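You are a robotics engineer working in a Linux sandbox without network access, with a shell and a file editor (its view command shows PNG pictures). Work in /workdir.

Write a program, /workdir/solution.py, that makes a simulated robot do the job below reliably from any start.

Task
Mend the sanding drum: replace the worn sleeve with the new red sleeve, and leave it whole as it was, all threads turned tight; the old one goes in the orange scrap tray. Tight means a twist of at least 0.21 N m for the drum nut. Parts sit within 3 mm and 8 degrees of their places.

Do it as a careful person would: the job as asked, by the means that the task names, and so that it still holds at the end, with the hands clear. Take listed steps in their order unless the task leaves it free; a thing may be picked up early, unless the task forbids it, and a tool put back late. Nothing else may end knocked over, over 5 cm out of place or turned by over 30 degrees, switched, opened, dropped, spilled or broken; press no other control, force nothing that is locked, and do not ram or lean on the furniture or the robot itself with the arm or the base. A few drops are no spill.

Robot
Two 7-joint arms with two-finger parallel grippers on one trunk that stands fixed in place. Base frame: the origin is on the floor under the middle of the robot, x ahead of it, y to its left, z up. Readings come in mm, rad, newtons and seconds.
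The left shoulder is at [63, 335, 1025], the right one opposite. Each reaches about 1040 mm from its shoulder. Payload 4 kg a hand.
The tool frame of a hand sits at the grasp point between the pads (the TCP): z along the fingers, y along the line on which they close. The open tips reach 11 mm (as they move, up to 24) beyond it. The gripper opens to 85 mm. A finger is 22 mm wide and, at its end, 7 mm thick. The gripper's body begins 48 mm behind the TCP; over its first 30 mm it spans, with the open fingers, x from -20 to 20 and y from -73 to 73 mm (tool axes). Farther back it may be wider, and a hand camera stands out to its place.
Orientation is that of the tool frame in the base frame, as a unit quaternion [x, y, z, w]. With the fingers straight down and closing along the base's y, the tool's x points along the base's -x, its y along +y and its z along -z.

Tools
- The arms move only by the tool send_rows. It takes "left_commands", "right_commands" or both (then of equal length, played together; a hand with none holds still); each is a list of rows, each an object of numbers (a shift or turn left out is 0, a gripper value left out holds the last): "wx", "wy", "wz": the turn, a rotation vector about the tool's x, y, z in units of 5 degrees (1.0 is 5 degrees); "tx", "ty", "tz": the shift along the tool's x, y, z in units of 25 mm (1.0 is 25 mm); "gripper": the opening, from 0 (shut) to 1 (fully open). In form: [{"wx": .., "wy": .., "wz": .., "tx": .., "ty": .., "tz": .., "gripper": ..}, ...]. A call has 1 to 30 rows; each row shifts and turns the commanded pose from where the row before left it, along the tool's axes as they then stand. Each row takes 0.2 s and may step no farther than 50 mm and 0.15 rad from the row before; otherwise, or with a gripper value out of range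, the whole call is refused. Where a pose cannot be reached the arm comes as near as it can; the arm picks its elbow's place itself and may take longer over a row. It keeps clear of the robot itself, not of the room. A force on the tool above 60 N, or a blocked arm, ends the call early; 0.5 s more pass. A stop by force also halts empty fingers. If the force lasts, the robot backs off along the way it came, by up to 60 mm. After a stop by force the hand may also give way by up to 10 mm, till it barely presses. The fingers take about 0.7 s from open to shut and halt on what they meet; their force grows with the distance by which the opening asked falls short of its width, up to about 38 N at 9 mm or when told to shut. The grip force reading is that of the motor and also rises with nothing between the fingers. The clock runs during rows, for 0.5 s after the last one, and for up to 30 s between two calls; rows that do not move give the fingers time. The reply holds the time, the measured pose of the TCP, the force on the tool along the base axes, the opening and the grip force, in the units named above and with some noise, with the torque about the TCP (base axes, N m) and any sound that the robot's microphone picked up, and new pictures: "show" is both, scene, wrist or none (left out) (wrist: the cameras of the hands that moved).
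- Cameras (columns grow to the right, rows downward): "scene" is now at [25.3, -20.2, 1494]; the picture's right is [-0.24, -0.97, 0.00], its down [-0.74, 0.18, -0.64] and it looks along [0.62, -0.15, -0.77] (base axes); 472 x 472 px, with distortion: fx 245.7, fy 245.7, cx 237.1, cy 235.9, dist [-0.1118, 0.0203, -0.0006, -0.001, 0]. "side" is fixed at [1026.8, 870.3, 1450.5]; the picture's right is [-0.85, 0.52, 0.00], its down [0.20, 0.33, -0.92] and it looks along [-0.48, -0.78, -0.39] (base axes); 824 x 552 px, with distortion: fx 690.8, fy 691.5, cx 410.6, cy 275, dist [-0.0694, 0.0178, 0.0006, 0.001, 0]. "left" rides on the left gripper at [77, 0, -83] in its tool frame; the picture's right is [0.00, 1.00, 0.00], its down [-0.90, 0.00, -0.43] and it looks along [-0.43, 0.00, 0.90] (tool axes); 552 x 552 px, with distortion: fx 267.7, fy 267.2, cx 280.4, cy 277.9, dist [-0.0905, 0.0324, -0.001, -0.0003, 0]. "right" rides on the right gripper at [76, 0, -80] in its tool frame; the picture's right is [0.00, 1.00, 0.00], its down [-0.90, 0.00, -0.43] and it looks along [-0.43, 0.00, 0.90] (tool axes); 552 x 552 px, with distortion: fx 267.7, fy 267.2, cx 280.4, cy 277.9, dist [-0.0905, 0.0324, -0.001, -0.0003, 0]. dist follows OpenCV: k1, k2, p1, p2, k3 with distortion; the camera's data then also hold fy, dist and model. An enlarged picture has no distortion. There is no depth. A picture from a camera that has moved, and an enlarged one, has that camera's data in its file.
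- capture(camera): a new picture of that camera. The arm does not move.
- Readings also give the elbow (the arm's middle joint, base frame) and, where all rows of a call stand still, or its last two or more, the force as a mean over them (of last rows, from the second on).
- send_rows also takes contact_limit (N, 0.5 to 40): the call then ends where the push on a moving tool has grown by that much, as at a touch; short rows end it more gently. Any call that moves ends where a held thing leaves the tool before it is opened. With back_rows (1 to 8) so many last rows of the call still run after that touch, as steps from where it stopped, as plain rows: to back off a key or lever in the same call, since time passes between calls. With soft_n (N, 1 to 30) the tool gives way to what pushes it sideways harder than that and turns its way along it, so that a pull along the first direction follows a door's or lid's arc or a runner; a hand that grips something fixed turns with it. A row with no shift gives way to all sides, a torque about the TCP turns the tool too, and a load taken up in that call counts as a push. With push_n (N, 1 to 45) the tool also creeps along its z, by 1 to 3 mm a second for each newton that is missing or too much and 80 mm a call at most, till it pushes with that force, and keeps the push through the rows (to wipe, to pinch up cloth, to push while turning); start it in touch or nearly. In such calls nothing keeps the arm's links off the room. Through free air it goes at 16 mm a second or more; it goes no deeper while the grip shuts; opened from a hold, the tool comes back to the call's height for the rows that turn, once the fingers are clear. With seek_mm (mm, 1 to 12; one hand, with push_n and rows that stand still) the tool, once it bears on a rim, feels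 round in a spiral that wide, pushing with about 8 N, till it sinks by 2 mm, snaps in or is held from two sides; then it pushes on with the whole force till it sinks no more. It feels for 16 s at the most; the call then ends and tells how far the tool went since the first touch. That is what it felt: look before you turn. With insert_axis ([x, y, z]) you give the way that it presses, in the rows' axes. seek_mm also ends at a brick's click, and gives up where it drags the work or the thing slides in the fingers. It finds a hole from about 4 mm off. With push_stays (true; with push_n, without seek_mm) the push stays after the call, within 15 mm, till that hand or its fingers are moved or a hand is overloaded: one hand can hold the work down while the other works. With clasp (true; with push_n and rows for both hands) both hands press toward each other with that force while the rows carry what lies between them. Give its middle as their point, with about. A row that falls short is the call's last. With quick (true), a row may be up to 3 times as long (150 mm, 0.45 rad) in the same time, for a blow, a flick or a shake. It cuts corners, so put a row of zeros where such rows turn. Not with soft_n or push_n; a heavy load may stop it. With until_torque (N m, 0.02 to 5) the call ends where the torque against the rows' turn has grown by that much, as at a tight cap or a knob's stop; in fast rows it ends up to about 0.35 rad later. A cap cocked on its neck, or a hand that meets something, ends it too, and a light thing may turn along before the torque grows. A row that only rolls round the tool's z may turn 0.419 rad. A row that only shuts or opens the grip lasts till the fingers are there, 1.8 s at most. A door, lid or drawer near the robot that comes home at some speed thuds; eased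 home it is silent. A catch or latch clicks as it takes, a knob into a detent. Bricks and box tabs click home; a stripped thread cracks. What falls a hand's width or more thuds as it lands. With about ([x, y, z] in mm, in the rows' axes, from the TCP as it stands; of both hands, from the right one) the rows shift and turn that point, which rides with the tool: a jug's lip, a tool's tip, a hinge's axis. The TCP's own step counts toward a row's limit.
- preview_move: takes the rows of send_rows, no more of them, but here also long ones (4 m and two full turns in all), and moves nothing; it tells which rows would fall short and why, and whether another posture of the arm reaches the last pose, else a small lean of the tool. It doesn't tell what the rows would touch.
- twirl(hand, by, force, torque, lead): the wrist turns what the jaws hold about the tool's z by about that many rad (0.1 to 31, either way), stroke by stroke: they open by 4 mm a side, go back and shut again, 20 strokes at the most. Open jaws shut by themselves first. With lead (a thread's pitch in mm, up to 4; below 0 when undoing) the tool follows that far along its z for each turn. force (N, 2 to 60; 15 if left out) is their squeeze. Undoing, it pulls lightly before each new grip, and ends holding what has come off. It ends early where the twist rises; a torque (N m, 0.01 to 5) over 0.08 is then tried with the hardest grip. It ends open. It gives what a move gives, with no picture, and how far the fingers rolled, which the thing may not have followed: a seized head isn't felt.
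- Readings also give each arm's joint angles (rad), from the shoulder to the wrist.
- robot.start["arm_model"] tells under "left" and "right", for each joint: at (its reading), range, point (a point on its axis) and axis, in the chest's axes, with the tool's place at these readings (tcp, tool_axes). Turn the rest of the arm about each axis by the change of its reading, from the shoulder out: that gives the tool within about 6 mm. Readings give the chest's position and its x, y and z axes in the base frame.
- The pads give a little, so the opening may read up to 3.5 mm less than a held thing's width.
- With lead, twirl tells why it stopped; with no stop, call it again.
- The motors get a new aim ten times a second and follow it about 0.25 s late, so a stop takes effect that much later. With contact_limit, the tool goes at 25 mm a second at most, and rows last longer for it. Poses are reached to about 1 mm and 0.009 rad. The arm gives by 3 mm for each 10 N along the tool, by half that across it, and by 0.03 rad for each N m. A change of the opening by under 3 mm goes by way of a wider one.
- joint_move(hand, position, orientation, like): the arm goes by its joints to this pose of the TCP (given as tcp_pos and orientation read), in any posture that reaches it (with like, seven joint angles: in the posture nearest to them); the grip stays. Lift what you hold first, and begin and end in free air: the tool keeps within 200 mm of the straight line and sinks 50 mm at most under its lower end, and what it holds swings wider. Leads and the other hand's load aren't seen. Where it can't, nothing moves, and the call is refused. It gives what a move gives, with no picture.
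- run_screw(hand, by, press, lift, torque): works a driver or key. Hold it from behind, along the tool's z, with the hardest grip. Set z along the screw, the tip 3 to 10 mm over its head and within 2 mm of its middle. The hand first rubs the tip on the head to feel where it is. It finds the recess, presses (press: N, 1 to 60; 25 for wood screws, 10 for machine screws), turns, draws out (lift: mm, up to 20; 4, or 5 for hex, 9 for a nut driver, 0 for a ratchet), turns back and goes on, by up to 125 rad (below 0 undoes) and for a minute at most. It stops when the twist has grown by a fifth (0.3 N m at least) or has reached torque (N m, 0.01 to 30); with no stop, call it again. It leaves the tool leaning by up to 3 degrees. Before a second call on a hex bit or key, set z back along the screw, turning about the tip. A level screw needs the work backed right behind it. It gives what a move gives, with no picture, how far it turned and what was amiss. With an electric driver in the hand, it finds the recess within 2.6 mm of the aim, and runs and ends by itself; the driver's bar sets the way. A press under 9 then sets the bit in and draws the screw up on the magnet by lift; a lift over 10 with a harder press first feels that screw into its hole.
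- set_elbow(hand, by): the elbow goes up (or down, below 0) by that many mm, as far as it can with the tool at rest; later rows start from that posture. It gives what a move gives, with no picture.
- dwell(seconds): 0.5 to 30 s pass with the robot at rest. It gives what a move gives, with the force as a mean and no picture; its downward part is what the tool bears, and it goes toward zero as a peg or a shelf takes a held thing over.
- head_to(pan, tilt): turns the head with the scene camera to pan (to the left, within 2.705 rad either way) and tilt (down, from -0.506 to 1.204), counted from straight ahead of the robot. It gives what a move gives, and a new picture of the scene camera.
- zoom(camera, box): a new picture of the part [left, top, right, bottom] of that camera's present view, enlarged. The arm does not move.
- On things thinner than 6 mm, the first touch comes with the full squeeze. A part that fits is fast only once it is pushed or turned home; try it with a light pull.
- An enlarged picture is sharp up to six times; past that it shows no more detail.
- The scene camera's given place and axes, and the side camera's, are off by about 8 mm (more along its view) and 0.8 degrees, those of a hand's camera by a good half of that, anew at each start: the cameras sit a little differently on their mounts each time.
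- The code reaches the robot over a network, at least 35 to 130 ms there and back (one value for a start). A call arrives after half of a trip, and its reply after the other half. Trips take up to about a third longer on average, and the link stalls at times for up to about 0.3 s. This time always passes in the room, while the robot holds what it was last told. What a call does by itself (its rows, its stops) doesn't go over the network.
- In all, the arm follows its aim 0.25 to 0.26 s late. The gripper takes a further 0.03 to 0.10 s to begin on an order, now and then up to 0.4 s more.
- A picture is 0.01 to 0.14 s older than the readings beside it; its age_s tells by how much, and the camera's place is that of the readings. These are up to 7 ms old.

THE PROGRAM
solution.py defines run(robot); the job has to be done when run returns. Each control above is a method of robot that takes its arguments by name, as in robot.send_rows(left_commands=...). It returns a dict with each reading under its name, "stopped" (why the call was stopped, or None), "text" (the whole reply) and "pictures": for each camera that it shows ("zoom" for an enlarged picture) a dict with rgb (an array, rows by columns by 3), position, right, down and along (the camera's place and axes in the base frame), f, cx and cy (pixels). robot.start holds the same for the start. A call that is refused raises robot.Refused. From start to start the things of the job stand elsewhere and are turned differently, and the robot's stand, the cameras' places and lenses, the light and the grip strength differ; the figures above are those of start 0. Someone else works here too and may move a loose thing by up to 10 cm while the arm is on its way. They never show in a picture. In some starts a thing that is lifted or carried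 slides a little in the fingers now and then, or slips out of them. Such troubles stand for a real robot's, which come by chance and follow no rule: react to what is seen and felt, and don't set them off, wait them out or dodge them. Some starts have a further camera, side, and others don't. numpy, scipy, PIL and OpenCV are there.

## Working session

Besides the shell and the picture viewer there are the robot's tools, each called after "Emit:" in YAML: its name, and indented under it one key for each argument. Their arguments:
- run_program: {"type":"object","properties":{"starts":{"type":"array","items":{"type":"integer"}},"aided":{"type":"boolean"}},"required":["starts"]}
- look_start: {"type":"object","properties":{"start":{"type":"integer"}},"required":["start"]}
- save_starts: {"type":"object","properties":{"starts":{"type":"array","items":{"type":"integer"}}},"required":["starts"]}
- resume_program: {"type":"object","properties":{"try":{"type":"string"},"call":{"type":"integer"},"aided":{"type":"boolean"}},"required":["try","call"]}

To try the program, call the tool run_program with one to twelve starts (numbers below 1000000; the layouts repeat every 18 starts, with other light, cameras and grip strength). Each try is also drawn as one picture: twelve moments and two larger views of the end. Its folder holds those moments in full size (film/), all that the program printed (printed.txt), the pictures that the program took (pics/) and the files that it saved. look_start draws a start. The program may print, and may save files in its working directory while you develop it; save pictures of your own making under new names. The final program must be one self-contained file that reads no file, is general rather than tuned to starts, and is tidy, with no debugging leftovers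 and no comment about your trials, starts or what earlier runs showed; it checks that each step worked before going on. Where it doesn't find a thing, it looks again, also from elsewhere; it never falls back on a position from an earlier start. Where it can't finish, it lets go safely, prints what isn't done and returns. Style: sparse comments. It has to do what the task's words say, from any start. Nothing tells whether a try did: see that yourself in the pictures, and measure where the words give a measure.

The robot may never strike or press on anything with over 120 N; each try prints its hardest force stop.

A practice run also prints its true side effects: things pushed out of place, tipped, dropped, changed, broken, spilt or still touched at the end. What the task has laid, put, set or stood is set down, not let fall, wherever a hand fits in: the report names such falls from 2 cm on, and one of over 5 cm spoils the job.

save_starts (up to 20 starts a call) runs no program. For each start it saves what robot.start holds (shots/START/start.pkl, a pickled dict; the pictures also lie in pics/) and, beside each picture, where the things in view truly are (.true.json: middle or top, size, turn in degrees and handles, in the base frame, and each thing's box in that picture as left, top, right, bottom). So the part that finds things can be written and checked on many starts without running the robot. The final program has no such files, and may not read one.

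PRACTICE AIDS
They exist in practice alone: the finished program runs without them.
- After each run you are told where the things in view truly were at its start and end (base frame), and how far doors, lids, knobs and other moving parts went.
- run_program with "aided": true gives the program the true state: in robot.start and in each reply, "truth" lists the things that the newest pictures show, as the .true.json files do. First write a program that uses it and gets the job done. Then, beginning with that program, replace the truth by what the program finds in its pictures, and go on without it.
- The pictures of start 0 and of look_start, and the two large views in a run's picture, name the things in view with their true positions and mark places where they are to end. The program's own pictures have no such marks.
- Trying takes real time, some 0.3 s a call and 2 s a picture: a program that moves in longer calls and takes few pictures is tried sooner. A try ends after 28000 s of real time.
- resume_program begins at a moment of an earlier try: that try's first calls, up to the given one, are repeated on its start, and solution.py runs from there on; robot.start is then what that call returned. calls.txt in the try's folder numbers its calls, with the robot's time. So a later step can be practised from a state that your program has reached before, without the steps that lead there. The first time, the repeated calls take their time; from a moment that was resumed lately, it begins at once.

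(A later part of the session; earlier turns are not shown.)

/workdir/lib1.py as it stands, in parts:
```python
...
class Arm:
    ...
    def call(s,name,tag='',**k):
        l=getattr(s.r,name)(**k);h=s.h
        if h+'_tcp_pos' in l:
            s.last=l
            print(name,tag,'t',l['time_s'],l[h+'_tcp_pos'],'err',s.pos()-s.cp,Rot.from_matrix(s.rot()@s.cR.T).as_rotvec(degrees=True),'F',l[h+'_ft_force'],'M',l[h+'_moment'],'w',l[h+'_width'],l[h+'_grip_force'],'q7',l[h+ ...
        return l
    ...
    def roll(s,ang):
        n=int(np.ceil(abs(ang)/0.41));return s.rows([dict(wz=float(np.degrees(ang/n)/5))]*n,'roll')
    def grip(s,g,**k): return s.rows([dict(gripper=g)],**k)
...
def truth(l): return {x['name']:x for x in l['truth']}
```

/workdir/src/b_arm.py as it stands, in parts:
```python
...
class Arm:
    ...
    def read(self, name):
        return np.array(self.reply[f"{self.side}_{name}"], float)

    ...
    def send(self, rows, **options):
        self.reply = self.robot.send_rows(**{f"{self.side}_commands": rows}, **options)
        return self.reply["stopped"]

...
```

```bash
cd /workdir && for s in 0 13; do grep -E ">> (twist|in [0-9]|regrip|pull)" runs/009_start$s/log.txt | awk '/>> in /{f=1} f&&/twist/{printf "%.2f:%s ", $5,$7; next} f{print "\n" $0}' | grep -v '^$' | cut -c1-900 | head -34; done
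```

```text
[291 452s] >> in 0 None -6.068 6.264 [ 0.5 -0.9 -1.5] [0.   0.05 0.  ]
[292 453s] >> pull 0.200 -4.600
[297 463s] >> regrip [-0.58  0.45  0.07] [ 0.7 -0.1 -0.7]
[298 469s] >> in 1 None -4.942 5.129 [-1.2 -3.6  0.4] [-0.06  0.01  0.02]
[299 470s] >> pull 0.000 -3.500
[303 479s] >> regrip [-0.08  0.95  0.51] [ 1.5 -1.6  1.6]
[304 484s] >> in 2 None -4.942 3.993 [-0.5 -2.   1.7] [-0.01  0.   -0.03]
[308 493s] >> regrip [1.12 0.65 0.95] [-1.1  0.2  0.3]
[309 499s] >> in 3 None -4.942 2.857 [2.  2.5 0. ] [ 0.13 -0.05  0.07]
[313 508s] >> regrip [-0.08  0.95  0.58] [ 0.6 -0.6  1. ]
[314 513s] >> in 4 None -4.942 1.721 [1.6 1.5 3.1] [ 0.04 -0.02  0.04]
[318 522s] >> regrip [-0.08 -0.35  0.22] [-0.2  0.2  1.1]
[319 528s] >> in 5 None -4.942 0.586 [0.4 1.2 1.3] [ 0.08 -0.03  0.  ]
[323 536s] >> regrip [ 0.22 -1.15  0.75] [-0.1 -0.5  0.1]
[324 537s] >> in 6 None 0.322 0.497 [-0.7 -1.9  0.8] [-0.1   0.07 -0.01]
[326 549s] >> in 6 stopped in row 22 (right hand): the torque grew by the amount asked; the commanded pose is now the measured one -2.657 -0.095 [-0.8 -0.2 -0.3] [ 0.03 -0.01 -0.03]
-2.66:-0.020 -2.72:0.050 -2.78:0.050 -2.84:0.080 -2.90:0.040 -2.96:0.090 -3.02:0.080 -3.08:0.100 -3.14:0.100 -3.20:0.130 -3.26:0.100 -3.32:0.120 -3.38:0.130 -3.44:0.180 -3.50:0.150 -3.56:0.180 -3.62:0.190 -3.68:0.190 -3.74:0.150 -3.80:0.190 -3.86:0.140 -3.92:0.110 -3.98:0.070 -4.04:0.140 -4.10:0.150 -4.16:0.150 -4.22:0.160 -4.28:0.210 -4.34:0.190 -4.40:0.200 -4.46:0.210 -4.52:0.130 -4.58:0.160 -4.64:0.090 -4.70:0.080 -4.76:0.140 -4.82:0.160 -4.88:0.160 -4.94:0.200 -5.00:0.190 -5.06:0.160 
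[411 638s] >> regrip [ 0.62 -0.45  0.14] [-0.8  0.8  0.9]
[412 639s] >> in 7 stopped in row 3 (right hand): the torque grew by the amount asked; the commanded pose is now the measured one 0.690 -0.111 [-0.3  0.   0.3] [-0.02  0.    0.03]
0.69:-0.020 0.63:0.120 0.57:0.080 0.51:0.160 0.45:0.170 0.39:0.170 0.33:0.160 0.27:0.090 0.21:0.100 0.15:0.100 0.09:0.090 0.03:0.170 -0.03:0.200 -0.09:0.140 -0.15:0.130 -0.21:0.120 -0.27:0.090 -0.33:0.120 -0.39:0.130 -0.45:0.150 -0.51:0.240 -0.57:0.220 -0.63:0.160 -0.69:0.130 -0.75:0.110 -0.81:0.160 -0.87:0.210 -0.93:0.240 -0.99:0.240 -1.05:0.260 -1.11:0.240 -1.17:0.250 -1.23:0.180 -1.29:0.130 -1.35:0.180 -1.41:0.190 -1.47:0.220 -1.53:0.200 -1.59:0.170 -1.65:0.130 -1.71:0.080 -1.77:0.140 -1.83:0.130 -1.89:0.190 -1.95:0.230 -2.01:0.170 -2.07:0.190 -2.13:0.110 -2.19:0.080 -2.25:0.120 -2.31:0.140 -2.37:0.220 -2.43:0.240 -2.49:0.190 -2.55:0.170 -2.61:0.080 -2.67:0.120 -2.73:0.150 -2.79:0.220 -2.85:0.200 
[535 765s] >> regrip [-0.58  0.25  0.44] [ 0.7 -0.7  0.3]
[536 766s] >> in 8 stopped in row 3 (right hand): the torque grew by the amount asked; the commanded pose is now the measured one 0.675 -0.129 [ 1.3  0.8 -0.7] [-0.01  0.01  0.06]
0.68:0.080 0.61:0.170 0.56:0.120 0.49:0.080 0.43:0.090 0.38:0.110 0.32:0.150 0.26:0.170 0.20:0.190 0.14:0.110 0.07:0.120 0.01:0.040 -0.04:0.090 -0.10:0.150 -0.17:0.180 -0.23:0.170 -0.28:0.140 -0.34:0.170 -0.41:0.110 -0.47:0.110 -0.53:0.170 -0.58:0.180 -0.65:0.230 -0.70:0.160 -0.77:0.130 -0.82:0.170 -0.89:0.170 -0.94:0.170 -1.00:0.220 -1.06:0.210 -1.12:0.190 -1.19:0.160 -1.25:0.090 -1.30:0.130 -1.36:0.200 -1.43:0.220 -1.49:0.250 -1.54:0.230 -1.60:0.150 -1.67:0.140 -1.73:0.060 -1.78:0.110 -1.84:0.150 -1.91:0.170 -1.97:0.250 -2.02:0.160 -2.08:0.140 -2.15:0.060 -2.21:0.150 -2.27:0.170 -2.33:0.180 -2.38:0.230 -2.44:0.190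 -2.50:0.190 -2.56:0.090 -2.62:0.110 -2.69:0.150 -2.75:0.160 -2.81:0.250 -2.87:0.160 
[659 892s] >> regrip [-0.38 -0.75  0.44] [ 0.6 -0.1 -0.5]
[660 894s] >> in 9 stopped in row 4 (right hand): the torque grew by the amount asked; the commanded pose is now the measured one 0.673 -0.148 [ 0.2 -1.8  0.1] [0.05 0.   0.03]
0.67:0.070 0.61:0.070 0.55:0.060 0.49:0.100 0.43:0.170 0.37:0.200 0.31:0.210 0.25:0.170 0.19:0.120 0.13:0.120 0.07:0.110 0.01:0.170 -0.05:0.180 -0.11:0.200 -0.17:0.150 -0.23:0.080 -0.29:0.090 -0.35:0.120 -0.41:0.160 -0.47:0.190 -0.53:0.170 -0.59:0.170 -0.65:0.210 -0.71:0.150 -0.77:0.150 -0.83:0.190 -0.89:0.180 -0.95:0.200 -1.01:0.120 -1.07:0.220 -1.13:0.130 -1.19:0.230 -1.25:0.190 -1.31:0.230 -1.37:0.240 -1.43:0.210 -1.49:0.180 -1.55:0.110 -1.61:0.140 -1.67:0.230 -1.73:0.230 -1.79:0.240 -1.85:0.180 -1.91:0.110 -1.97:0.070 -2.03:0.130 -2.09:0.160 -2.15:0.220 -2.21:0.220 -2.27:0.130 -2.33:0.110 -2.39:0.130 -2.45:0.150 -2.51:0.160 -2.57:0.250 -2.63:0.200 -2.69:0.110 -2.75:0.090 -2.81:0.100 -2.87:0.180 
[784 1022s] >> regrip [-0.58 -0.05  0.64] [-0.5 -0.2  0.4]
[785 1023s] >> in 10 stopped in row 3 (right hand): the torque grew by the amount asked; the commanded pose is now the measured one 0.694 -0.162 [ 0.2 -0.7 -0.1] [-0.06  0.08  0.03]
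0.69:0.100 0.63:0.130 0.57:0.200 0.51:0.160 0.45:0.140 0.39:0.090 0.33:0.080 0.27:0.120 0.21:0.140 0.15:0.180 0.09:0.170 0.03:0.150 -0.03:0.070 -0.09:0.080 -0.15:0.180 -0.21:0.110 -0.27:0.210 -0.33:0.150 -0.39:0.170 -0.45:0.100 -0.51:0.110 -0.57:0.160 -0.63:0.220 -0.69:0.190 -0.75:0.130 -0.81:0.120 -0.87:0.100 -0.93:0.180 -0.99:0.210 -1.05:0.250 -1.11:0.170 -1.17:0.130 -1.23:0.130 -1.29:0.120 -1.35:0.240 -1.41:0.210 -1.47:0.270 -1.53:0.170 -1.59:0.170 -1.65:0.110 -1.71:0.120 -1.77:0.190 -1.83:0.210 -1.89:0.270 -1.95:0.200 -2.01:0.200 -2.07:0.120 -2.13:0.110 -2.19:0.140 -2.25:0.160 -2.31:0.200 -2.37:0.210 -2.43:0.140 -2.49:0.110 -2.55:0.110 -2.61:0.120 -2.67:0.180 -2.73:0.230 -2.79:0.160 -2.85:0.160 
[909 1151s] >> regrip [-0.48  0.15 -0.36] [0.4 1.  0.9]
[910 1152s] >> in 11 stopped in row 3 (right hand): the torque grew by the amount asked; the commanded pose is now the measured one 0.724 -0.171 [ 0.3  0.6 -0.4] [-0.01  0.05  0.05]
0.72:0.040 0.66:0.040 0.60:0.060 0.54:0.160 0.48:0.170 0.42:0.180 0.36:0.200 0.30:0.170 0.24:0.080 0.18:0.070 0.12:0.190 0.06:0.160 0.00:0.260 -0.06:0.130 -0.12:0.100 -0.18:0.080 -0.24:0.100 -0.30:0.160 -0.36:0.190 -0.42:0.110 -0.48:0.180 -0.54:0.120 -0.60:0.120 -0.66:0.160 -0.72:0.220 -0.78:0.200 -0.84:0.220 -0.90:0.140 -0.96:0.080 -1.02:0.140 -1.08:0.160 -1.14:0.230 -1.20:0.270 -1.26:0.250 -1.32:0.190 -1.38:0.140 -1.44:0.140 -1.50:0.180 -1.56:0.200 -1.62:0.260 -1.68:0.220 -1.74:0.200 -1.80:0.090 -1.86:0.100 -1.92:0.180 -1.98:0.210 -2.04:0.250 -2.10:0.180 -2.16:0.150 -2.22:0.080 -2.28:0.090 -2.34:0.110 -2.40:0.180 -2.46:0.190 -2.52:0.190 -2.58:0.130 -2.64:0.080 -2.70:0.090 -2.76:0.150 -2.82:0.180 
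[1034 1280s] >> regrip [ 0.52 -0.35  0.04] [ 0.   0.1 -0.7]
[276 426s] >> in 0 None -6.002 6.264 [-3.2 -0.4  0.1] [-0.13  0.09  0.05]
[277 427s] >> pull 0.000 -3.200
[281 436s] >> regrip [-0.48  1.05 -0.03] [ 1.7 -0.3  0.2]
[282 441s] >> in 1 None -4.696 5.129 [ 1.4 -0.8  0.6] [-0.05  0.    0.  ]
[283 443s] >> pull 1.800 0.200
[288 453s] >> regrip [-0.48 -0.15  0.  ] [-1.1  0.6  0.7]
[289 458s] >> in 2 None -4.696 3.993 [-2.3 -1.   3.2] [-0.03  0.03  0.03]
[293 466s] >> regrip [-0.48  0.25  0.34] [-1.4 -0.2 -0.3]
[294 471s] >> in 3 None -4.696 2.857 [-3.2 -1.9  1.7] [-0.1   0.05  0.02]
[297 478s] >> regrip [-0.88  0.25  0.38] [-0.6 -0.1 -0.2]
[298 483s] >> in 4 None -4.696 1.721 [-2.9 -1.4  1.5] [-0.1   0.03  0.02]
[301 490s] >> regrip [-0.68  0.75 -0.79] [-1.3 -0.3 -0.1]
[302 495s] >> in 5 None -4.696 0.586 [-3.5 -0.8 -0.1] [0.03 0.08 0.04]
[305 502s] >> regrip [-0.28  0.85 -0.65] [-0.9  0.6  1.2]
[306 503s] >> in 6 None 0.568 0.497 [ 0.2 -0.7  0.3] [-0.01  0.01  0.01]
[308 514s] >> in 6 stopped in row 22 (right hand): the torque grew by the amount asked; the commanded pose is now the measured one -2.447 -0.103 [-0.5 -0.9  0. ] [-0.01  0.06  0.03]
-2.45:-0.020 -2.51:0.100 -2.57:0.100 -2.63:0.100 -2.69:0.080 -2.75:0.070 -2.81:0.100 -2.87:0.110 -2.93:0.120 -2.99:0.110 -3.05:0.150 -3.11:0.140 -3.17:0.120 -3.23:0.150 -3.29:0.170 -3.35:0.160 -3.41:0.180 -3.47:0.150 -3.53:0.160 -3.59:0.130 -3.65:0.110 -3.71:0.150 -3.77:0.060 -3.83:0.070 -3.89:0.130 -3.95:0.220 -4.01:0.140 -4.07:0.220 -4.13:0.130 -4.19:0.210 -4.25:0.150 -4.31:0.130 -4.37:0.140 -4.43:0.080 -4.49:0.090 -4.55:0.120 -4.61:0.190 -4.67:0.120 -4.73:0.130 -4.79:0.170 -4.85:0.200 
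[393 601s] >> regrip [-0.18 -0.35  0.23] [-0.3  0.9  0.1]
[394 602s] >> in 7 stopped in row 3 (right hand): the torque grew by the amount asked; the commanded pose is now the measured one 0.942 -0.117 [-0.8  0.2  0.1] [0.08 0.   0.03]
0.94:0.010 0.88:0.110 0.82:0.150 0.76:0.160 0.70:0.180 0.64:0.170 0.58:0.170 0.52:0.140 0.46:0.040 0.40:0.100 0.34:0.170 0.28:0.150 0.22:0.160 0.16:0.230 0.10:0.160 0.04:0.150 -0.02:0.140 -0.08:0.040 -0.14:0.110 -0.20:0.140 -0.26:0.130 -0.32:0.180 -0.38:0.170 -0.44:0.150 -0.50:0.100 -0.56:0.060 -0.62:0.150 -0.68:0.150 -0.74:0.180 -0.80:0.150 -0.86:0.120 -0.92:0.200 -0.98:0.100 -1.04:0.100 -1.10:0.150 -1.16:0.120 -1.22:0.160 -1.28:0.160 -1.34:0.180 -1.40:0.130 -1.46:0.070 -1.52:0.130 -1.58:0.180 -1.64:0.250 -1.70:0.210 -1.76:0.210 -1.82:0.140 -1.88:0.210 -1.94:0.130 -2.00:0.150 -2.06:0.130 -2.12:0.160 -2.18:0.200 -2.24:0.210 -2.30:0.200 -2.36:0.140 -2.42:0.090 -2.48:0.150 -2.54:0.190 -2.60:0.140 
[518 725s] >> regrip [ 0.22 -0.05  0.13] [-0.4  1.1 -0.3]
[519 726s] >> in 8 stopped in row 3 (right hand): the torque grew by the amount asked; the commanded pose is now the measured one 0.944 -0.130 [-0.7 -0.6  0.1] [ 0.04 -0.01  0.04]
0.94:0.030 0.88:0.150 0.82:0.190 0.76:0.130 0.70:0.130 0.64:0.090 0.58:0.110 0.52:0.160 0.46:0.170 0.40:0.240 0.34:0.180 0.28:0.090 0.22:0.070 0.16:0.100 0.10:0.150 0.04:0.210 -0.02:0.220 -0.08:0.200 -0.14:0.150 -0.20:0.090 -0.26:0.090 -0.32:0.150 -0.38:0.160 -0.44:0.190 -0.50:0.180 -0.56:0.120 -0.62:0.020 -0.68:0.100 -0.74:0.090 -0.80:0.150 -0.86:0.150 -0.92:0.140 -0.98:0.110 -1.04:0.110 -1.10:0.110 -1.16:0.160 -1.22:0.200 -1.28:0.220 -1.34:0.190 -1.40:0.100 -1.46:0.100 -1.52:0.120 -1.58:0.130 -1.64:0.210 -1.70:0.190 -1.76:0.220 -1.82:0.190 -1.88:0.200 -1.94:0.120 -2.00:0.160 -2.06:0.280 -2.12:0.250 -2.18:0.250 -2.24:0.160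 -2.30:0.220 -2.36:0.170 -2.42:0.070 -2.48:0.150 -2.54:0.220 -2.60:0.180 
[642 848s] >> regrip [-0.88  0.15  0.53] [-0.5  0.2  0.4]
[643 849s] >> in 9 stopped in row 3 (right hand): the torque grew by the amount asked; the commanded pose is now the measured one 0.922 -0.148 [-0.9  0.6  0.6] [-0.01 -0.03  0.05]
0.92:0.050 0.86:0.090 0.80:0.130 0.74:0.090 0.68:0.100 0.62:0.120 0.56:0.210 0.50:0.170 0.44:0.150 0.38:0.130 0.32:0.070 0.26:0.130 0.20:0.190 0.14:0.200 0.08:0.220 0.02:0.140 -0.04:0.120 -0.10:0.060 -0.16:0.140 -0.22:0.150 -0.28:0.250 -0.34:0.200 -0.40:0.170 -0.46:0.110 -0.52:0.100 -0.58:0.130 -0.64:0.170 -0.70:0.170 -0.76:0.190 -0.82:0.120 -0.88:0.080 -0.94:0.100 -1.00:0.140 -1.06:0.190 -1.12:0.200 -1.18:0.160 -1.24:0.120 -1.30:0.080 -1.36:0.080 -1.42:0.160 -1.48:0.170 -1.54:0.240 -1.60:0.150 -1.66:0.170 -1.72:0.160 -1.78:0.130 -1.84:0.190 -1.90:0.250 -1.96:0.250 -2.02:0.220 -2.08:0.210 -2.14:0.120 -2.20:0.130 -2.26:0.150 -2.32:0.180 -2.38:0.200 -2.44:0.210 -2.50:0.150 -2.56:0.160 -2.62:0.100 
[767 972s] >> regrip [-0.18  0.45  0.43] [ 0.  -0.3 -0.2]
[768 973s] >> in 10 stopped in row 3 (right hand): the torque grew by the amount asked; the commanded pose is now the measured one 0.914 -0.168 [-2.   0.5  1.7] [ 0.01 -0.01  0.03]
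0.91:0.070 0.85:0.110 0.79:0.190 0.73:0.250 0.67:0.240 0.61:0.140 0.55:0.130 0.49:0.100 0.43:0.110 0.37:0.150 0.31:0.210 0.25:0.190 0.19:0.130 0.13:0.110 0.07:0.090 0.01:0.150 -0.05:0.170 -0.11:0.220 -0.17:0.150 -0.23:0.140 -0.29:0.090 -0.35:0.100 -0.41:0.170 -0.47:0.200 -0.53:0.190 -0.59:0.140 -0.65:0.090 -0.71:0.100 -0.77:0.140 -0.83:0.180 -0.89:0.190 -0.95:0.150 -1.01:0.100 -1.07:0.070 -1.13:0.090 -1.19:0.140 -1.25:0.130 -1.31:0.160 -1.37:0.180 -1.43:0.130 -1.49:0.060 -1.55:0.140 -1.61:0.180 -1.67:0.230 -1.73:0.190 -1.79:0.130 -1.85:0.060 -1.91:0.100 -1.97:0.210 -2.03:0.170 -2.09:0.220 -2.15:0.200 -2.21:0.150 -2.27:0.080 -2.33:0.130 -2.39:0.180 -2.45:0.170 -2.51:0.280 -2.57:0.190 -2.63:0.090 
[891 1101s] >> regrip [-0.38  0.45  0.13] [-0.6 -0.2  0.3]
[892 1102s] >> in 11 stopped in row 2 (right hand): the torque grew by the amount asked; the commanded pose is now the measured one 0.978 -0.175 [1.2 0.  0.2] [0.04 0.07 0.11]
0.98:0.080 0.92:0.130 0.86:0.100 0.80:0.120 0.74:0.160 0.68:0.250 0.62:0.220 0.56:0.180 0.50:0.150 0.44:0.090 0.38:0.150 0.32:0.200 0.26:0.180 0.20:0.240 0.14:0.190 0.08:0.120 0.02:0.060 -0.04:0.120 -0.10:0.150 -0.16:0.180 -0.22:0.210 -0.28:0.190 -0.34:0.080 -0.40:0.110 -0.46:0.150 -0.52:0.170 -0.58:0.180 -0.64:0.160 -0.70:0.060 -0.76:0.090 -0.82:0.120 -0.88:0.180 -0.94:0.200 -1.00:0.120 -1.06:0.110 -1.12:0.120 -1.18:0.070 -1.24:0.140 -1.30:0.110 -1.36:0.170 -1.42:0.170 -1.48:0.160 -1.54:0.080 -1.60:0.090 -1.66:0.120 -1.72:0.200 -1.78:0.180 -1.84:0.150 -1.90:0.120 -1.96:0.110 -2.02:0.080 -2.08:0.150 -2.14:0.200 -2.20:0.230 -2.26:0.180 -2.32:0.080 -2.38:0.120 -2.44:0.190 -2.50:0.200 -2.56:0.230 
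[1016 1227s] >> regrip [ 0.02 -0.05  0.43] [0.8 0.  1.1]
```

```bash
cd /workdir && awk -F'[][ ]' '$2>=324 && $2<=450' runs/009_start0/log.txt | grep -v ">>" | sed 's/send_rows //' | grep -v " 3r  " | cut -c1-150 | head -70; grep -E "zoom|capture" runs/009_start0/log.txt | tail -4 | cut -c1-400
```

```text
[324 537s] 2r {'until_torque': 0.12} [583.4, -10.8, 944.7] F[-0.7, -1.9, 0.8] M[-0.1, 0.07, -0.01] w29.8 g38.1 q7 2.489  
[325 544s] 30r {'until_torque': 0.12} [584.2, -10.3, 944.2] F[-1.5, -0.9, -0.4] M[0.05, 0.1, 0.04] w29.8 g38.5 q7 0.826  
[326 549s] 30r {'until_torque': 0.12} [584.2, -10.2, 943.9] F[-0.8, -0.2, -0.3] M[0.03, -0.01, -0.03] w29.8 g37.9 q7 -0.274 stopped in row 22 (right h
[328 551s] 1r  [584.2, -10.3, 943.9] F[0.3, 0.0, 0.3] M[-0.02, 0.01, 0.12] w29.8 g37.8 q7 -0.325  
[330 552s] 1r  [584.1, -10.2, 943.9] F[-0.5, -0.3, -0.4] M[-0.04, 0.01, 0.12] w29.8 g37.5 q7 -0.377  
[332 555s] 1r  [584.2, -10.1, 943.9] F[-2.5, -0.8, 1.0] M[0.05, 0.08, 0.13] w29.8 g38.3 q7 -0.436  
[334 557s] 1r  [584.2, -9.9, 943.9] F[0.4, -0.2, 0.4] M[-0.05, -0.09, 0.07] w29.4 g38.5 q7 -0.49  
[336 559s] 1r  [584.1, -9.9, 943.9] F[2.0, 0.0, 0.5] M[-0.08, -0.09, 0.14] w29.4 g37.9 q7 -0.545  
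[338 561s] 1r  [583.8, -9.7, 943.9] F[0.9, -0.2, 0.5] M[0.07, 0.08, 0.09] w29.2 g37.6 q7 -0.599  
[340 563s] 1r  [584.0, -9.8, 943.9] F[1.1, -0.1, 0.1] M[-0.12, -0.03, 0.1] w29.8 g37.7 q7 -0.651  
[342 565s] 1r  [584.1, -10.0, 943.8] F[2.0, 2.2, -0.2] M[-0.13, 0.01, 0.12] w29.8 g37.8 q7 -0.707  
[344 566s] 1r  [584.1, -10.1, 943.8] F[2.1, 0.5, 0.2] M[0.13, 0.07, 0.12] w29.8 g37.7 q7 -0.759  
[346 568s] 1r  [584.2, -10.3, 943.8] F[-0.1, 1.8, -0.6] M[0.09, 0.05, 0.1] w29.8 g37.6 q7 -0.813  
[348 570s] 1r  [584.1, -10.2, 943.9] F[-0.2, 0.2, -0.3] M[-0.09, 0.03, 0.16] w29.8 g38.2 q7 -0.867  
[350 572s] 1r  [584.1, -10.3, 943.9] F[0.0, -0.3, -1.4] M[0.13, -0.03, 0.19] w29.8 g38.2 q7 -0.922  
[352 574s] 1r  [583.9, -10.2, 944.0] F[-2.3, -3.1, 0.1] M[0.16, -0.04, 0.18] w29.8 g37.6 q7 -0.976  
[354 576s] 1r  [583.5, -9.7, 943.9] F[-0.9, -0.7, 1.3] M[-0.12, 0.01, 0.18] w29.8 g37.5 q7 -1.03  
[356 578s] 1r  [583.8, -10.0, 944.0] F[-1.6, 0.3, 0.9] M[0.08, 0.01, 0.18] w29.8 g37.2 q7 -1.082  
[358 580s] 1r  [584.2, -10.3, 943.8] F[-1.6, -2.4, -0.5] M[-0.09, 0.03, 0.15] w29.8 g38.2 q7 -1.14  
[360 582s] 1r  [584.2, -10.5, 943.7] F[-2.9, -1.6, -0.5] M[0.11, -0.16, 0.22] w29.9 g38.1 q7 -1.192  
[362 584s] 1r  [584.5, -10.7, 943.8] F[-3.9, -2.1, 2.2] M[0.12, -0.09, 0.2] w29.9 g37.8 q7 -1.244  
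[364 586s] 1r  [584.6, -10.6, 943.5] F[-1.8, -2.8, 0.7] M[0.09, -0.09, 0.2] w29.9 g38.3 q7 -1.302  
[366 588s] 1r  [584.0, -10.2, 943.3] F[2.8, 1.2, 0.0] M[-0.17, 0.01, 0.19] w29.9 g37.6 q7 -1.354  
[368 590s] 1r  [584.0, -10.2, 943.3] F[0.1, 0.6, 0.4] M[-0.05, 0.06, 0.11] w29.9 g37.7 q7 -1.408  
[370 592s] 1r  [583.8, -10.1, 943.8] F[-0.7, -1.4, 0.2] M[0.06, -0.12, 0.12] w29.8 g37.8 q7 -1.478  
[372 594s] 1r  [583.8, -10.3, 944.0] F[-1.3, -1.2, 0.2] M[0.21, -0.16, 0.14] w29.8 g37.9 q7 -1.532  
[374 596s] 1r  [583.7, -10.3, 943.9] F[-1.6, -0.4, 0.1] M[0.2, -0.19, 0.15] w29.8 g38.5 q7 -1.588  
[376 598s] 1r  [583.7, -10.2, 943.9] F[0.1, -1.0, 0.6] M[0.09, -0.12, 0.21] w29.8 g37.3 q7 -1.641  
[378 600s] 1r  [583.6, -10.3, 944.0] F[-0.8, -0.7, -0.1] M[0.09, -0.12, 0.18] w29.8 g37.7 q7 -1.693  
[380 602s] 1r  [583.5, -10.3, 944.0] F[-0.5, 0.3, 0.1] M[-0.02, -0.1, 0.18] w29.8 g37.9 q7 -1.744  
[382 604s] 1r  [583.6, -10.4, 944.1] F[0.5, -0.2, -0.1] M[0.01, 0.16, 0.19] w29.8 g37.6 q7 -1.801  
[384 606s] 1r  [583.5, -10.4, 943.9] F[0.5, -0.5, 1.1] M[0.08, 0.17, 0.22] w29.8 g38.1 q7 -1.854  
[386 608s] 1r  [583.7, -10.6, 943.3] F[-1.3, -0.5, 1.0] M[0.02, 0.04, 0.19] w29.9 g37.4 q7 -1.909  
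[388 610s] 1r  [584.2, -10.8, 943.4] F[-2.5, -2.0, 0.1] M[-0.01, -0.15, 0.18] w29.9 g37.1 q7 -1.967  
[390 612s] 1r  [584.1, -10.5, 943.4] F[-2.8, -2.0, 0.6] M[-0.01, -0.13, 0.18] w29.9 g38.1 q7 -2.019  
[392 614s] 1r  [584.1, -10.1, 943.5] F[-0.6, 0.3, 0.1] M[0.04, 0.09, 0.05] w29.6 g38.3 q7 -2.077  
[394 616s] 1r  [584.2, -10.2, 943.6] F[1.0, 0.6, -0.4] M[-0.02, -0.12, 0.11] w29.6 g37.9 q7 -2.129  
[396 618s] 1r  [584.2, -10.2, 943.6] F[0.4, -0.3, -1.2] M[-0.05, -0.21, 0.15] w29.1 g38.2 q7 -2.183  
[398 620s] 1r  [584.1, -10.1, 943.6] F[-1.2, -0.5, 0.2] M[-0.08, -0.16, 0.18] w29.5 g37.2 q7 -2.234  
[400 622s] 1r  [584.1, -10.1, 943.7] F[-0.1, -0.3, 0.0] M[0.03, 0.0, 0.2] w29.5 g38.1 q7 -2.286  
[402 624s] 1r  [584.3, -10.3, 943.8] F[-3.3, -1.8, 2.0] M[-0.14, 0.0, 0.25] w29.5 g37.5 q7 -2.34  
[404 626s] 1r  [584.4, -10.3, 943.8] F[0.7, -0.1, 1.0] M[-0.04, 0.04, 0.19] w29.5 g37.2 q7 -2.396  
[406 628s] 1r  [584.4, -10.3, 943.9] F[0.5, 0.1, 1.7] M[-0.22, 0.06, 0.17] w29.9 g37.5 q7 -2.449  
[408 630s] 1r  [584.7, -9.8, 943.8] F[-0.1, -0.1, 0.0] M[-0.02, -0.02, -0.02] w38.8 g0.0 q7 -2.459  
[409 636s] 15r  [584.2, -9.9, 944.0] F[1.2, 0.3, 0.5] M[-0.03, -0.02, 0.01] w38.8 g0.0 q7 2.843  
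[410 637s] 1r  [584.3, -11.2, 943.3] F[-0.1, -0.2, 0.1] M[0.01, 0.01, 0.02] w38.8 g0.1 q7 2.841  
[411 638s] 1r  [584.2, -11.0, 943.4] F[-0.8, 0.8, 0.9] M[0.03, 0.03, -0.02] w29.7 g37.6 q7 2.841  
[412 639s] 30r {'until_torque': 0.12} [583.4, -10.5, 943.2] F[-0.3, 0.0, 0.3] M[-0.02, 0.0, 0.03] w29.4 g37.7 q7 2.759 stopped in row 3 (right hand): 
[414 641s] 1r  [583.2, -10.4, 943.2] F[-1.4, 0.4, 0.5] M[-0.01, 0.0, 0.1] w29.4 g37.4 q7 2.704  
[416 643s] 1r  [583.1, -10.3, 943.2] F[-0.7, -0.8, 0.0] M[0.02, 0.06, 0.09] w29.6 g37.6 q7 2.648  
[418 645s] 1r  [583.0, -10.3, 943.2] F[-0.1, 1.2, 0.0] M[-0.05, 0.2, 0.17] w29.6 g37.1 q7 2.59  
[420 647s] 1r  [583.2, -10.4, 943.2] F[-3.7, -1.0, 1.5] M[0.11, 0.1, 0.22] w29.6 g36.9 q7 2.538  
[422 649s] 1r  [583.3, -10.4, 943.3] F[0.4, 0.8, 0.7] M[0.0, -0.23, 0.18] w29.9 g37.9 q7 2.48  
[424 651s] 1r  [583.5, -10.4, 943.3] F[0.8, -0.6, 1.3] M[0.0, -0.02, 0.17] w29.9 g37.9 q7 2.423  
[426 653s] 1r  [583.8, -10.5, 943.2] F[-1.3, 0.9, -0.4] M[0.04, -0.12, 0.17] w29.9 g37.8 q7 2.361  
[428 655s] 1r  [583.7, -10.4, 943.1] F[0.1, -0.5, -0.5] M[0.03, -0.02, 0.07] w29.6 g37.7 q7 2.297  
[430 657s] 1r  [583.6, -10.3, 943.1] F[0.0, 0.7, -0.2] M[-0.01, 0.03, 0.09] w29.6 g37.9 q7 2.241  
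[432 659s] 1r  [583.6, -10.3, 943.1] F[-0.2, 0.0, -0.1] M[0.0, 0.0, 0.14] w29.5 g37.4 q7 2.182  
[434 661s] 1r  [583.5, -10.2, 943.2] F[-1.3, 0.3, 0.3] M[0.15, 0.09, 0.14] w29.5 g37.5 q7 2.128  
[436 663s] 1r  [583.5, -10.4, 943.3] F[3.4, 1.8, -0.1] M[-0.03, -0.05, 0.21] w29.5 g37.3 q7 2.077  
[438 665s] 1r  [583.6, -10.6, 943.1] F[0.9, 1.9, 0.1] M[-0.15, -0.13, 0.19] w30.0 g37.8 q7 2.019  
[440 667s] 1r  [583.6, -10.5, 943.0] F[0.3, 0.4, -0.1] M[-0.17, -0.09, 0.13] w30.0 g37.5 q7 1.953  
[442 668s] 1r  [583.4, -10.3, 942.9] F[-0.6, 0.2, 0.4] M[0.0, 0.01, 0.11] w30.0 g38.0 q7 1.888  
[444 670s] 1r  [583.6, -10.6, 942.8] F[-0.5, 1.9, 0.2] M[-0.03, 0.04, 0.12] w29.6 g37.6 q7 1.834  
[446 672s] 1r  [583.6, -10.4, 942.7] F[0.8, 1.0, 0.7] M[-0.21, 0.06, 0.13] w29.6 g37.6 q7 1.777  
[448 674s] 1r  [583.6, -10.2, 942.8] F[0.5, 0.2, -0.2] M[0.09, 0.02, 0.16] w29.7 g38.2 q7 1.719  
[450 676s] 1r  [583.7, -10.4, 942.8] F[-0.5, 0.8, -0.1] M[0.11, 0.02, 0.19] w29.7 g37.9 q7 1.667  
[273 428s] zoom 
[278 432s] zoom  |drum nut [531.0, 79.0, 817.0] t0 y-157.0
[282 437s] zoom  |drum nut [617.0, -31.0, 962.0] t0 y-157.0
[283 437s] zoom  |drum nut [617.0, -30.0, 963.0] t0 y-157.0
```

View /workdir/runs/009_start0/film.png

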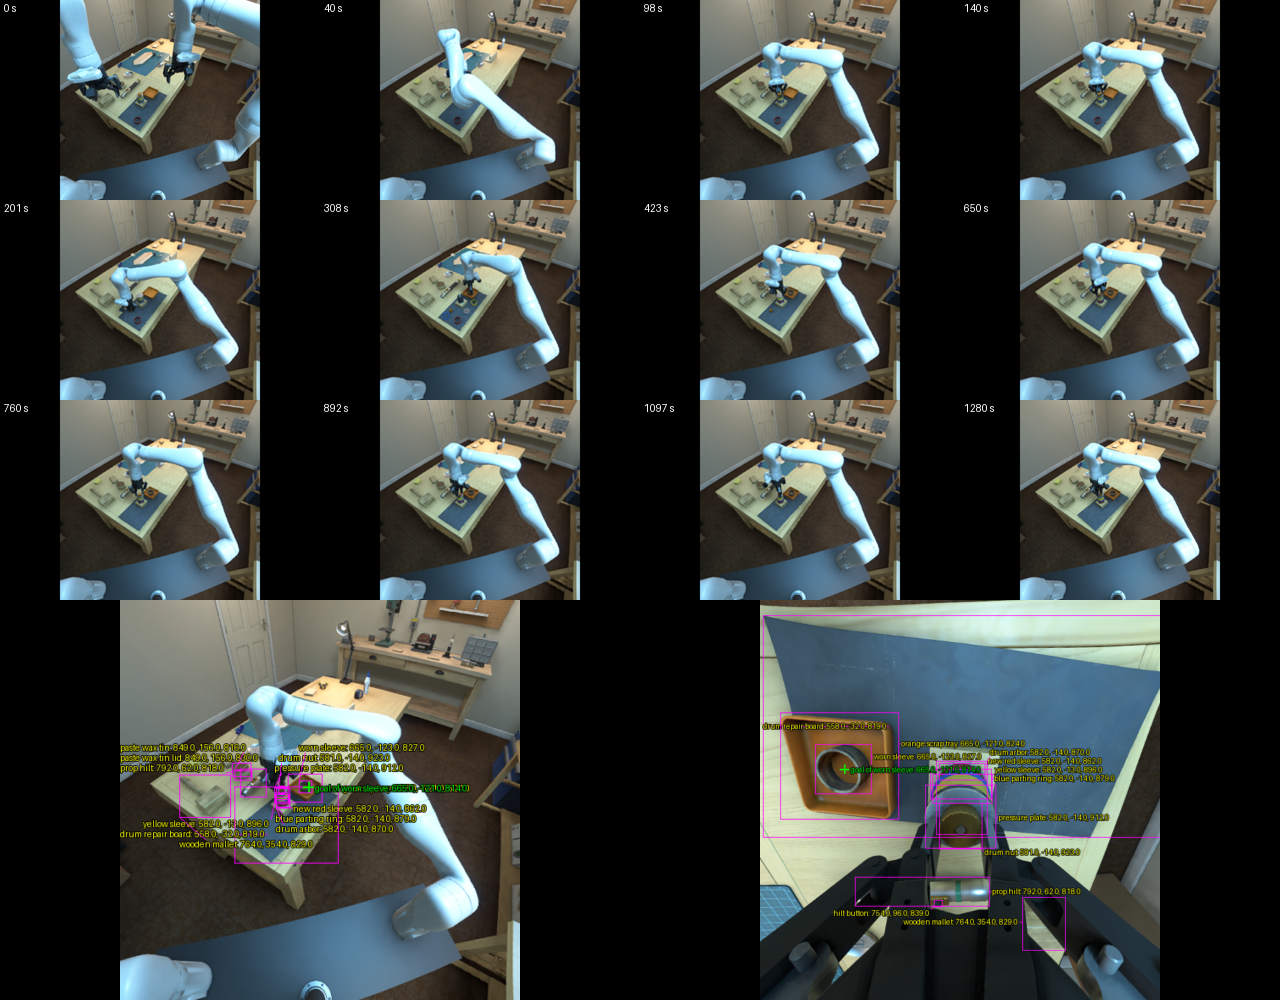

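```bash
cd /workdir && tail -14 runs/009_start8/log.txt | cut -c1-260; echo; grep ">>" runs/009_start7/log.txt | tail -12 | cut -c1-150; echo;  grep ">> spot" runs/009_start4/log.txt | cut -c1-150; grep -l twirl runs/00[2-6]*/printed.txt; grep -h -A1 twirl runs/00[2-6]*/printed.txt | cut -c1-420 | head -30
```

```text
[88 191s] zoom  |drum nut [392.0, 121.0, 817.0] t0 y-128.0
[88 191s] >> sight drum nut [392.68 120.85 824.16] 0.917 1.693 True
[89 192s] send_rows 3r  [391.9, 121.0, 981.5] F[-0.9, -0.3, 0.0] M[0.01, -0.02, -0.01] w45.0 g0.2 q7 1.499  
[90 194s] send_rows 4r  [477.6, 94.7, 980.0] F[-0.6, -0.7, 0.4] M[0.03, 0.0, 0.0] w45.0 g0.1 q7 1.684  
[91 194s] zoom 
[91 194s] >> arbor rough [477.08  95.34 929.36] 0.883
[91 194s] >> arbor [477.72  95.01 929.36] 0.906
[92 196s] send_rows 3r  [477.0, 94.0, 949.0] F[0.2, 0.4, -0.1] M[0.01, 0.0, 0.0] w66.8 g0.0 q7 1.66  
[93 196s] send_rows 1r  [477.9, 95.3, 941.3] F[-0.1, 1.2, 0.0] M[0.0, 0.02, -0.03] w66.8 g0.1 q7 1.656  
[94 198s] send_rows 3r {'contact_limit': 5} [478.2, 94.6, 930.6] F[0.8, 0.0, 0.4] M[-0.03, 0.01, 0.0] w66.8 g0.0 q7 1.649  
[95 199s] send_rows 1r  [478.4, 94.6, 931.5] F[-0.5, 0.4, -0.4] M[0.0, 0.0, -0.01] w52.0 g43.4 q7 1.649  
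[95 199s] >> grip pressure plate [ 0.68 -0.41  0.42] 52.0 [-0.5  0.4 -0.4]
[96 201s] send_rows 6r {'contact_limit': 6} [478.7, 95.0, 954.6] F[0.0, -0.5, -0.3] M[0.01, 0.02, -0.03] w52.0 g43.6 q7 1.67  
[97 202s] send_rows 1r  [478.5, 95.1, 981.6] F[0.5, -0.4, -0.3] M[0.02, 0.0, 0.0] w50.2 g1.7 q7 1.695  

[149 258s] >> set down parting ring [ 0.25 -0.38  0.3 ]
[152 260s] >> sight parting ring [ 361.2  -105.23  818.07] 0.976 0.379 True
[155 264s] >> arbor rough [455.35  29.87 929.27] 0.978
[155 264s] >> arbor [455.78  29.78 929.27] 0.982
[160 271s] >> grip worn sleeve [ 0.42 -0.18  0.22] 50.1 [0.4 0.6 0. ]
[164 277s] >> tray None
[166 281s] >> tray None
[168 285s] >> tray None
[171 293s] >> tray None
[173 299s] >> tray None
[175 302s] >> tray None
[177 308s] >> tray None

[85 196s] >> spot drum nut 50.254 [559.66 -40.76 809.96] 0.000
[105 221s] >> spot pressure plate 44.946 [ 640.15 -128.94  809.96] -2.356
[124 250s] >> spot yellow sleeve 36.246 [488.13  39.1  809.96] 0.000
[143 276s] >> spot parting ring -inf [591.83 -88.79 809.96] -0.262
[145 280s] >> spot parting ring -inf [567.83 135.21 809.96] -0.262
[147 284s] >> spot parting ring -inf [591.83 -80.79 809.96] -0.262
[152 298s] >> spot parting ring -inf [615.83  87.21 809.96] -0.262
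[154 301s] >> spot parting ring -inf [567.83 135.21 809.96] -0.262
[156 307s] >> spot parting ring -inf [ 687.83 -176.79  809.96] -0.262
runs/003_start0/printed.txt
runs/004_start0/printed.txt
twirl t 83.0 [582.1, -10.0, 946.1] [-0.46 -0.35 29.55] F [-0.1, 0.3, -0.8] M [0.0, -0.05, 0.03] w 44.4 0.0 q7 2.813 stop None
    ['fingers rolled: -13.09', 'strokes: 5']
--
twirl t 152.3 [583.4, -10.8, 949.4] [ 0.23 -0.23 29.32] F [-0.5, 0.2, 0.2] M [0.01, -0.02, 0.01] w 44.5 0.1 q7 2.822 stop None
    ['fingers rolled: -12.566', 'strokes: 5']
--
twirl t 221.9 [582.8, -10.6, 951.9] [-0.12  0.35 28.6 ] F [-0.3, -0.1, 0.1] M [0.03, 0.0, 0.01] w 44.5 0.1 q7 2.817 stop None
    ['fingers rolled: -12.566', 'strokes: 5']
--
twirl t 305.9 [581.3, -11.4, 955.7] [-0.34  0.34 -9.98] F [-0.1, 0.4, -0.6] M [0.02, 0.01, 0.01] w 44.5 0.0 q7 2.197 stop it turns too hard, or the strokes slip, at about 0.54 N m
    ['fingers rolled: -11.24', 'strokes: 8', 'stopped: it turns too hard, or the strokes slip, at about 0.54 N m']
--
twirl t 373.1 [573.8, -11.6, 962.1] [  -0.29   -0.58 -132.97] F [-0.1, -0.2, 0.9] M [-0.01, 0.03, -0.02] w 0.0 22.2 q7 0.22 stop the grip shut on nothing
    ['fingers rolled: -7.208', 'strokes: 5', 'stopped: the grip shut on nothing']
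```

```bash
cd /workdir && cat > solution.py <<'E'
exec(open('/workdir/lib1.py').read())
def state(a,tag):
    l=a.r.zoom(camera='right',box=[180,180,380,380]);T=truth(l)
    print('  ==',tag,[(n[:9],T[n]['centre'],T[n]['yaw']) for n in ('drum nut','pressure plate','yellow sleeve','drum arbor','drum repair board') if n in T])
def run(robot):
    a=Arm(robot,'right')
    state(a,'start')
    a.grip(39/85);a.roll(-2.6)
    state(a,'open')
    for tq in (0.24,0.3,0.36):
        l=a.call('twirl',hand='right',by=6.0,force=60,torque=tq,lead=1.25)
        print([x for x in l['text'].split('\n') if not x.startswith(('left','right','chest','head'))])
        state(a,tq)
E
```

```text
(no output)
```

Emit:
resume_program:
  try: "009_start13"
  call: 308
  aided: true

```text
start 13: the program ran to its end; ended at 584 s after 10 calls; force stops 0; side effects: none; picture: runs/010_start13/film.png
truly, at the start (base frame, mm): new red sleeve middle [379.0, 140.0, 823.0], turned 63.0 degrees; blue parting ring middle [405.0, -20.0, 879.0], turned 90.0 degrees; yellow sleeve middle [405.0, -20.0, 896.0], turned 90.0 degrees; pressure plate middle [405.0, -20.0, 913.0], turned 90.0 degrees; drum nut middle [405.0, -20.0, 924.0], turned 90.0 degrees; worn sleeve middle [405.0, -20.0, 862.0], turned 90.0 degrees; scrap top [405.0, -155.0, 814.0], turned 90.0 degrees; orange scrap tray middle [405.0, -155.0, 824.0], turned 90.0 degrees; drum arbor middle [405.0, -20.0, 870.0], turned 90.0 degrees; drum repair board middle [375.0, -20.0, 819.0], turned 90.0 degrees; hilt button middle [601.0, -65.0, 839.0], slid to -0.0 (shut 0.0, open 2.0); prop hilt middle [603.0, -116.0, 818.0], turned 93.0 degrees
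truly, at the end (base frame, mm): new red sleeve middle [405.0, -21.0, 862.0], turned 59.0 degrees; blue parting ring middle [405.0, -22.0, 879.0], turned 72.0 degrees; yellow sleeve middle [405.0, -21.0, 896.0], turned 68.0 degrees; pressure plate middle [405.0, -22.0, 912.0], turned 65.0 degrees; drum nut middle [405.0, -22.0, 923.0], turned 73.0 degrees; worn sleeve middle [397.0, -157.0, 827.0], turned 76.0 degrees; scrap top [396.0, -156.0, 814.0], turned 86.0 degrees; drum arbor middle [405.0, -22.0, 870.0], turned 79.0 degrees; drum repair board middle [375.0, -19.0, 819.0], turned 85.0 degrees; orange scrap tray middle [396.0, -156.0, 824.0], turned 86.0 degrees; hilt button middle [601.0, -65.0, 839.0], slid to -0.0 (shut 0.0, open 2.0); prop hilt middle [603.0, -116.0, 818.0], turned 93.0 degrees; paste wax tin lid middle [710.0, -90.0, 830.0], turned 90.0 degrees; paste wax tin middle [710.0, -90.0, 816.0], turned 90.0 degrees; wooden mallet middle [790.0, 110.0, 829.0], turned 176.0 degrees
truly, parts that move: hilt button slides from 0 (shut) to 2 (open) mm: -0 at the start, -0 to -0 on the way, -0 at the end
  == start [('drum nut', [405.0, -20.0, 924.0], 170.0), ('pressure ', [405.0, -20.0, 913.0], 84.0), ('yellow sl', [404.0, -20.0, 896.0], 84.0), ('drum arbo', [405.0, -20.0, 870.0], 84.0), ('drum repa', [375.0, -20.0, 819.0], 90.0)]
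send_rows  t 510.4 [404.6, -20.1, 944.5] err [0.1 0.1 0.1] [0. 0. 0.] F [0.6, 0.5, 0.0] M [-0.03, -0.01, 0.01] w 39.0 0.0 q7 -0.511 
send_rows roll t 513.2 [404.5, -20.0, 944.6] err [0.  0.2 0.2] [0.1  0.35 0.38] F [-0.9, 0.5, 0.0] M [-0.02, 0.02, -0.01] w 39.0 0.0 q7 1.588 
  == open [('drum nut', [405.0, -20.0, 924.0], 170.0), ('pressure ', [405.0, -20.0, 913.0], 84.0), ('yellow sl', [404.0, -20.0, 896.0], 84.0), ('drum arbo', [405.0, -20.0, 870.0], 84.0), ('drum repa', [375.0, -20.0, 819.0], 90.0)]
twirl  t 528.6 [405.0, -19.9, 944.5] err [0.5 0.3 0.1] [-0.11 -0.23  5.55] F [0.2, -0.2, 0.1] M [0.02, 0.03, -0.01] w 44.3 0.0 q7 1.698 the twist at the wrist rose to the torque asked for
['time_s: 528.6', 'fingers rolled: 0.593', 'strokes: 2', 'stopped: the twist at the wrist rose to the torque asked for']
  == 0.24 [('drum nut', [405.0, -20.0, 924.0], 137.0), ('pressure ', [405.0, -21.0, 913.0], 82.0), ('yellow sl', [404.0, -20.0, 896.0], 82.0), ('drum arbo', [405.0, -20.0, 870.0], 84.0), ('drum repa', [375.0, -20.0, 819.0], 90.0)]
twirl  t 545.0 [404.5, -19.9, 944.6] err [0.  0.3 0.2] [-0.33 -0.47 -2.14] F [0.4, 0.5, -0.5] M [-0.02, 0.02, 0.0] w 44.6 0.0 q7 1.609 the twist at the wrist rose to the torque asked for
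['time_s: 545.0', 'fingers rolled: 0.838', 'strokes: 2', 'stopped: the twist at the wrist rose to the torque asked for']
  == 0.3 [('drum nut', [405.0, -20.0, 923.0], 113.0), ('pressure ', [405.0, -21.0, 913.0], 79.0), ('yellow sl', [404.0, -20.0, 896.0], 80.0), ('drum arbo', [405.0, -20.0, 870.0], 84.0), ('drum repa', [375.0, -20.0, 819.0], 90.0)]
twirl  t 583.5 [406.8, -20.9, 946.3] err [ 2.3 -0.7  1.9] [  -0.51   -0.54 -176.06] F [0.2, 1.0, 0.2] M [0.04, -0.01, -0.01] w 44.4 0.0 q7 -0.841 the twist at the wrist rose to the torque asked for
['time_s: 583.5', 'fingers rolled: 5.794', 'strokes: 4', 'stopped: the twist at the wrist rose to the torque asked for']
  == 0.36 [('drum nut', [405.0, -22.0, 923.0], 73.0), ('pressure ', [405.0, -22.0, 912.0], 65.0), ('yellow sl', [405.0, -21.0, 896.0], 68.0), ('drum arbo', [405.0, -22.0, 870.0], 79.0), ('drum repa', [375.0, -19.0, 819.0], 85.0)]
```

```bash
cd /workdir && grep -n "grip drum nut" runs/009_start13/log.txt | head -1; cat > x_prof.py <<'E'
exec(open('/workdir/lib1.py').read())
import io,contextlib
def rel(a):
    T=truth(a.r.zoom(camera='right',box=[180,180,380,380]))
    g=lambda n:T[n]['yaw']
    return int((g('drum nut')-g('drum arbor')+180)%360-180),int((g('pressure plate')-g('drum arbor')+180)%360-180),int(g('drum repair board'))
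def profile(a,step,n):
    out=[]
    with contextlib.redirect_stdout(io.StringIO()):
        for i in range(n):
            m=[a.roll(step)['right_moment'][2]]+[a.call('dwell',seconds=0.5)['right_moment'][2]]
            out.append(f"{rel(a)[0]}:{m[0]:.2f}/{m[1]:.2f}")
    print('  ',' '.join(out),rel(a))
def twirl(a,tq,by=3.0):
    with contextlib.redirect_stdout(io.StringIO()):
        l=a.call('twirl',hand='right',by=by,force=60,torque=tq,lead=1.25)
    print('twirl',tq,[x for x in l['text'].split('\n') if not x.startswith(('left','right','chest','head'))],rel(a))
E
cat > solution.py <<'E'
exec(open('/workdir/x_prof.py').read())
def run(robot):
    a=Arm(robot,'right')
    a.grip(39/85);a.roll(-1.0)
    twirl(a,0.3);a.grip(0.);profile(a,-0.13,16)
    profile(a,0.13,18)
    a.grip(39/85)
    twirl(a,0.3);twirl(a,0.3);twirl(a,0.3);a.grip(0.);profile(a,-0.13,10)
E
```

```text
54:[47 101s] >> grip drum nut [-0.17  0.35 -0.37] 30.0 [ 0.3 -0.3  0. ]
```

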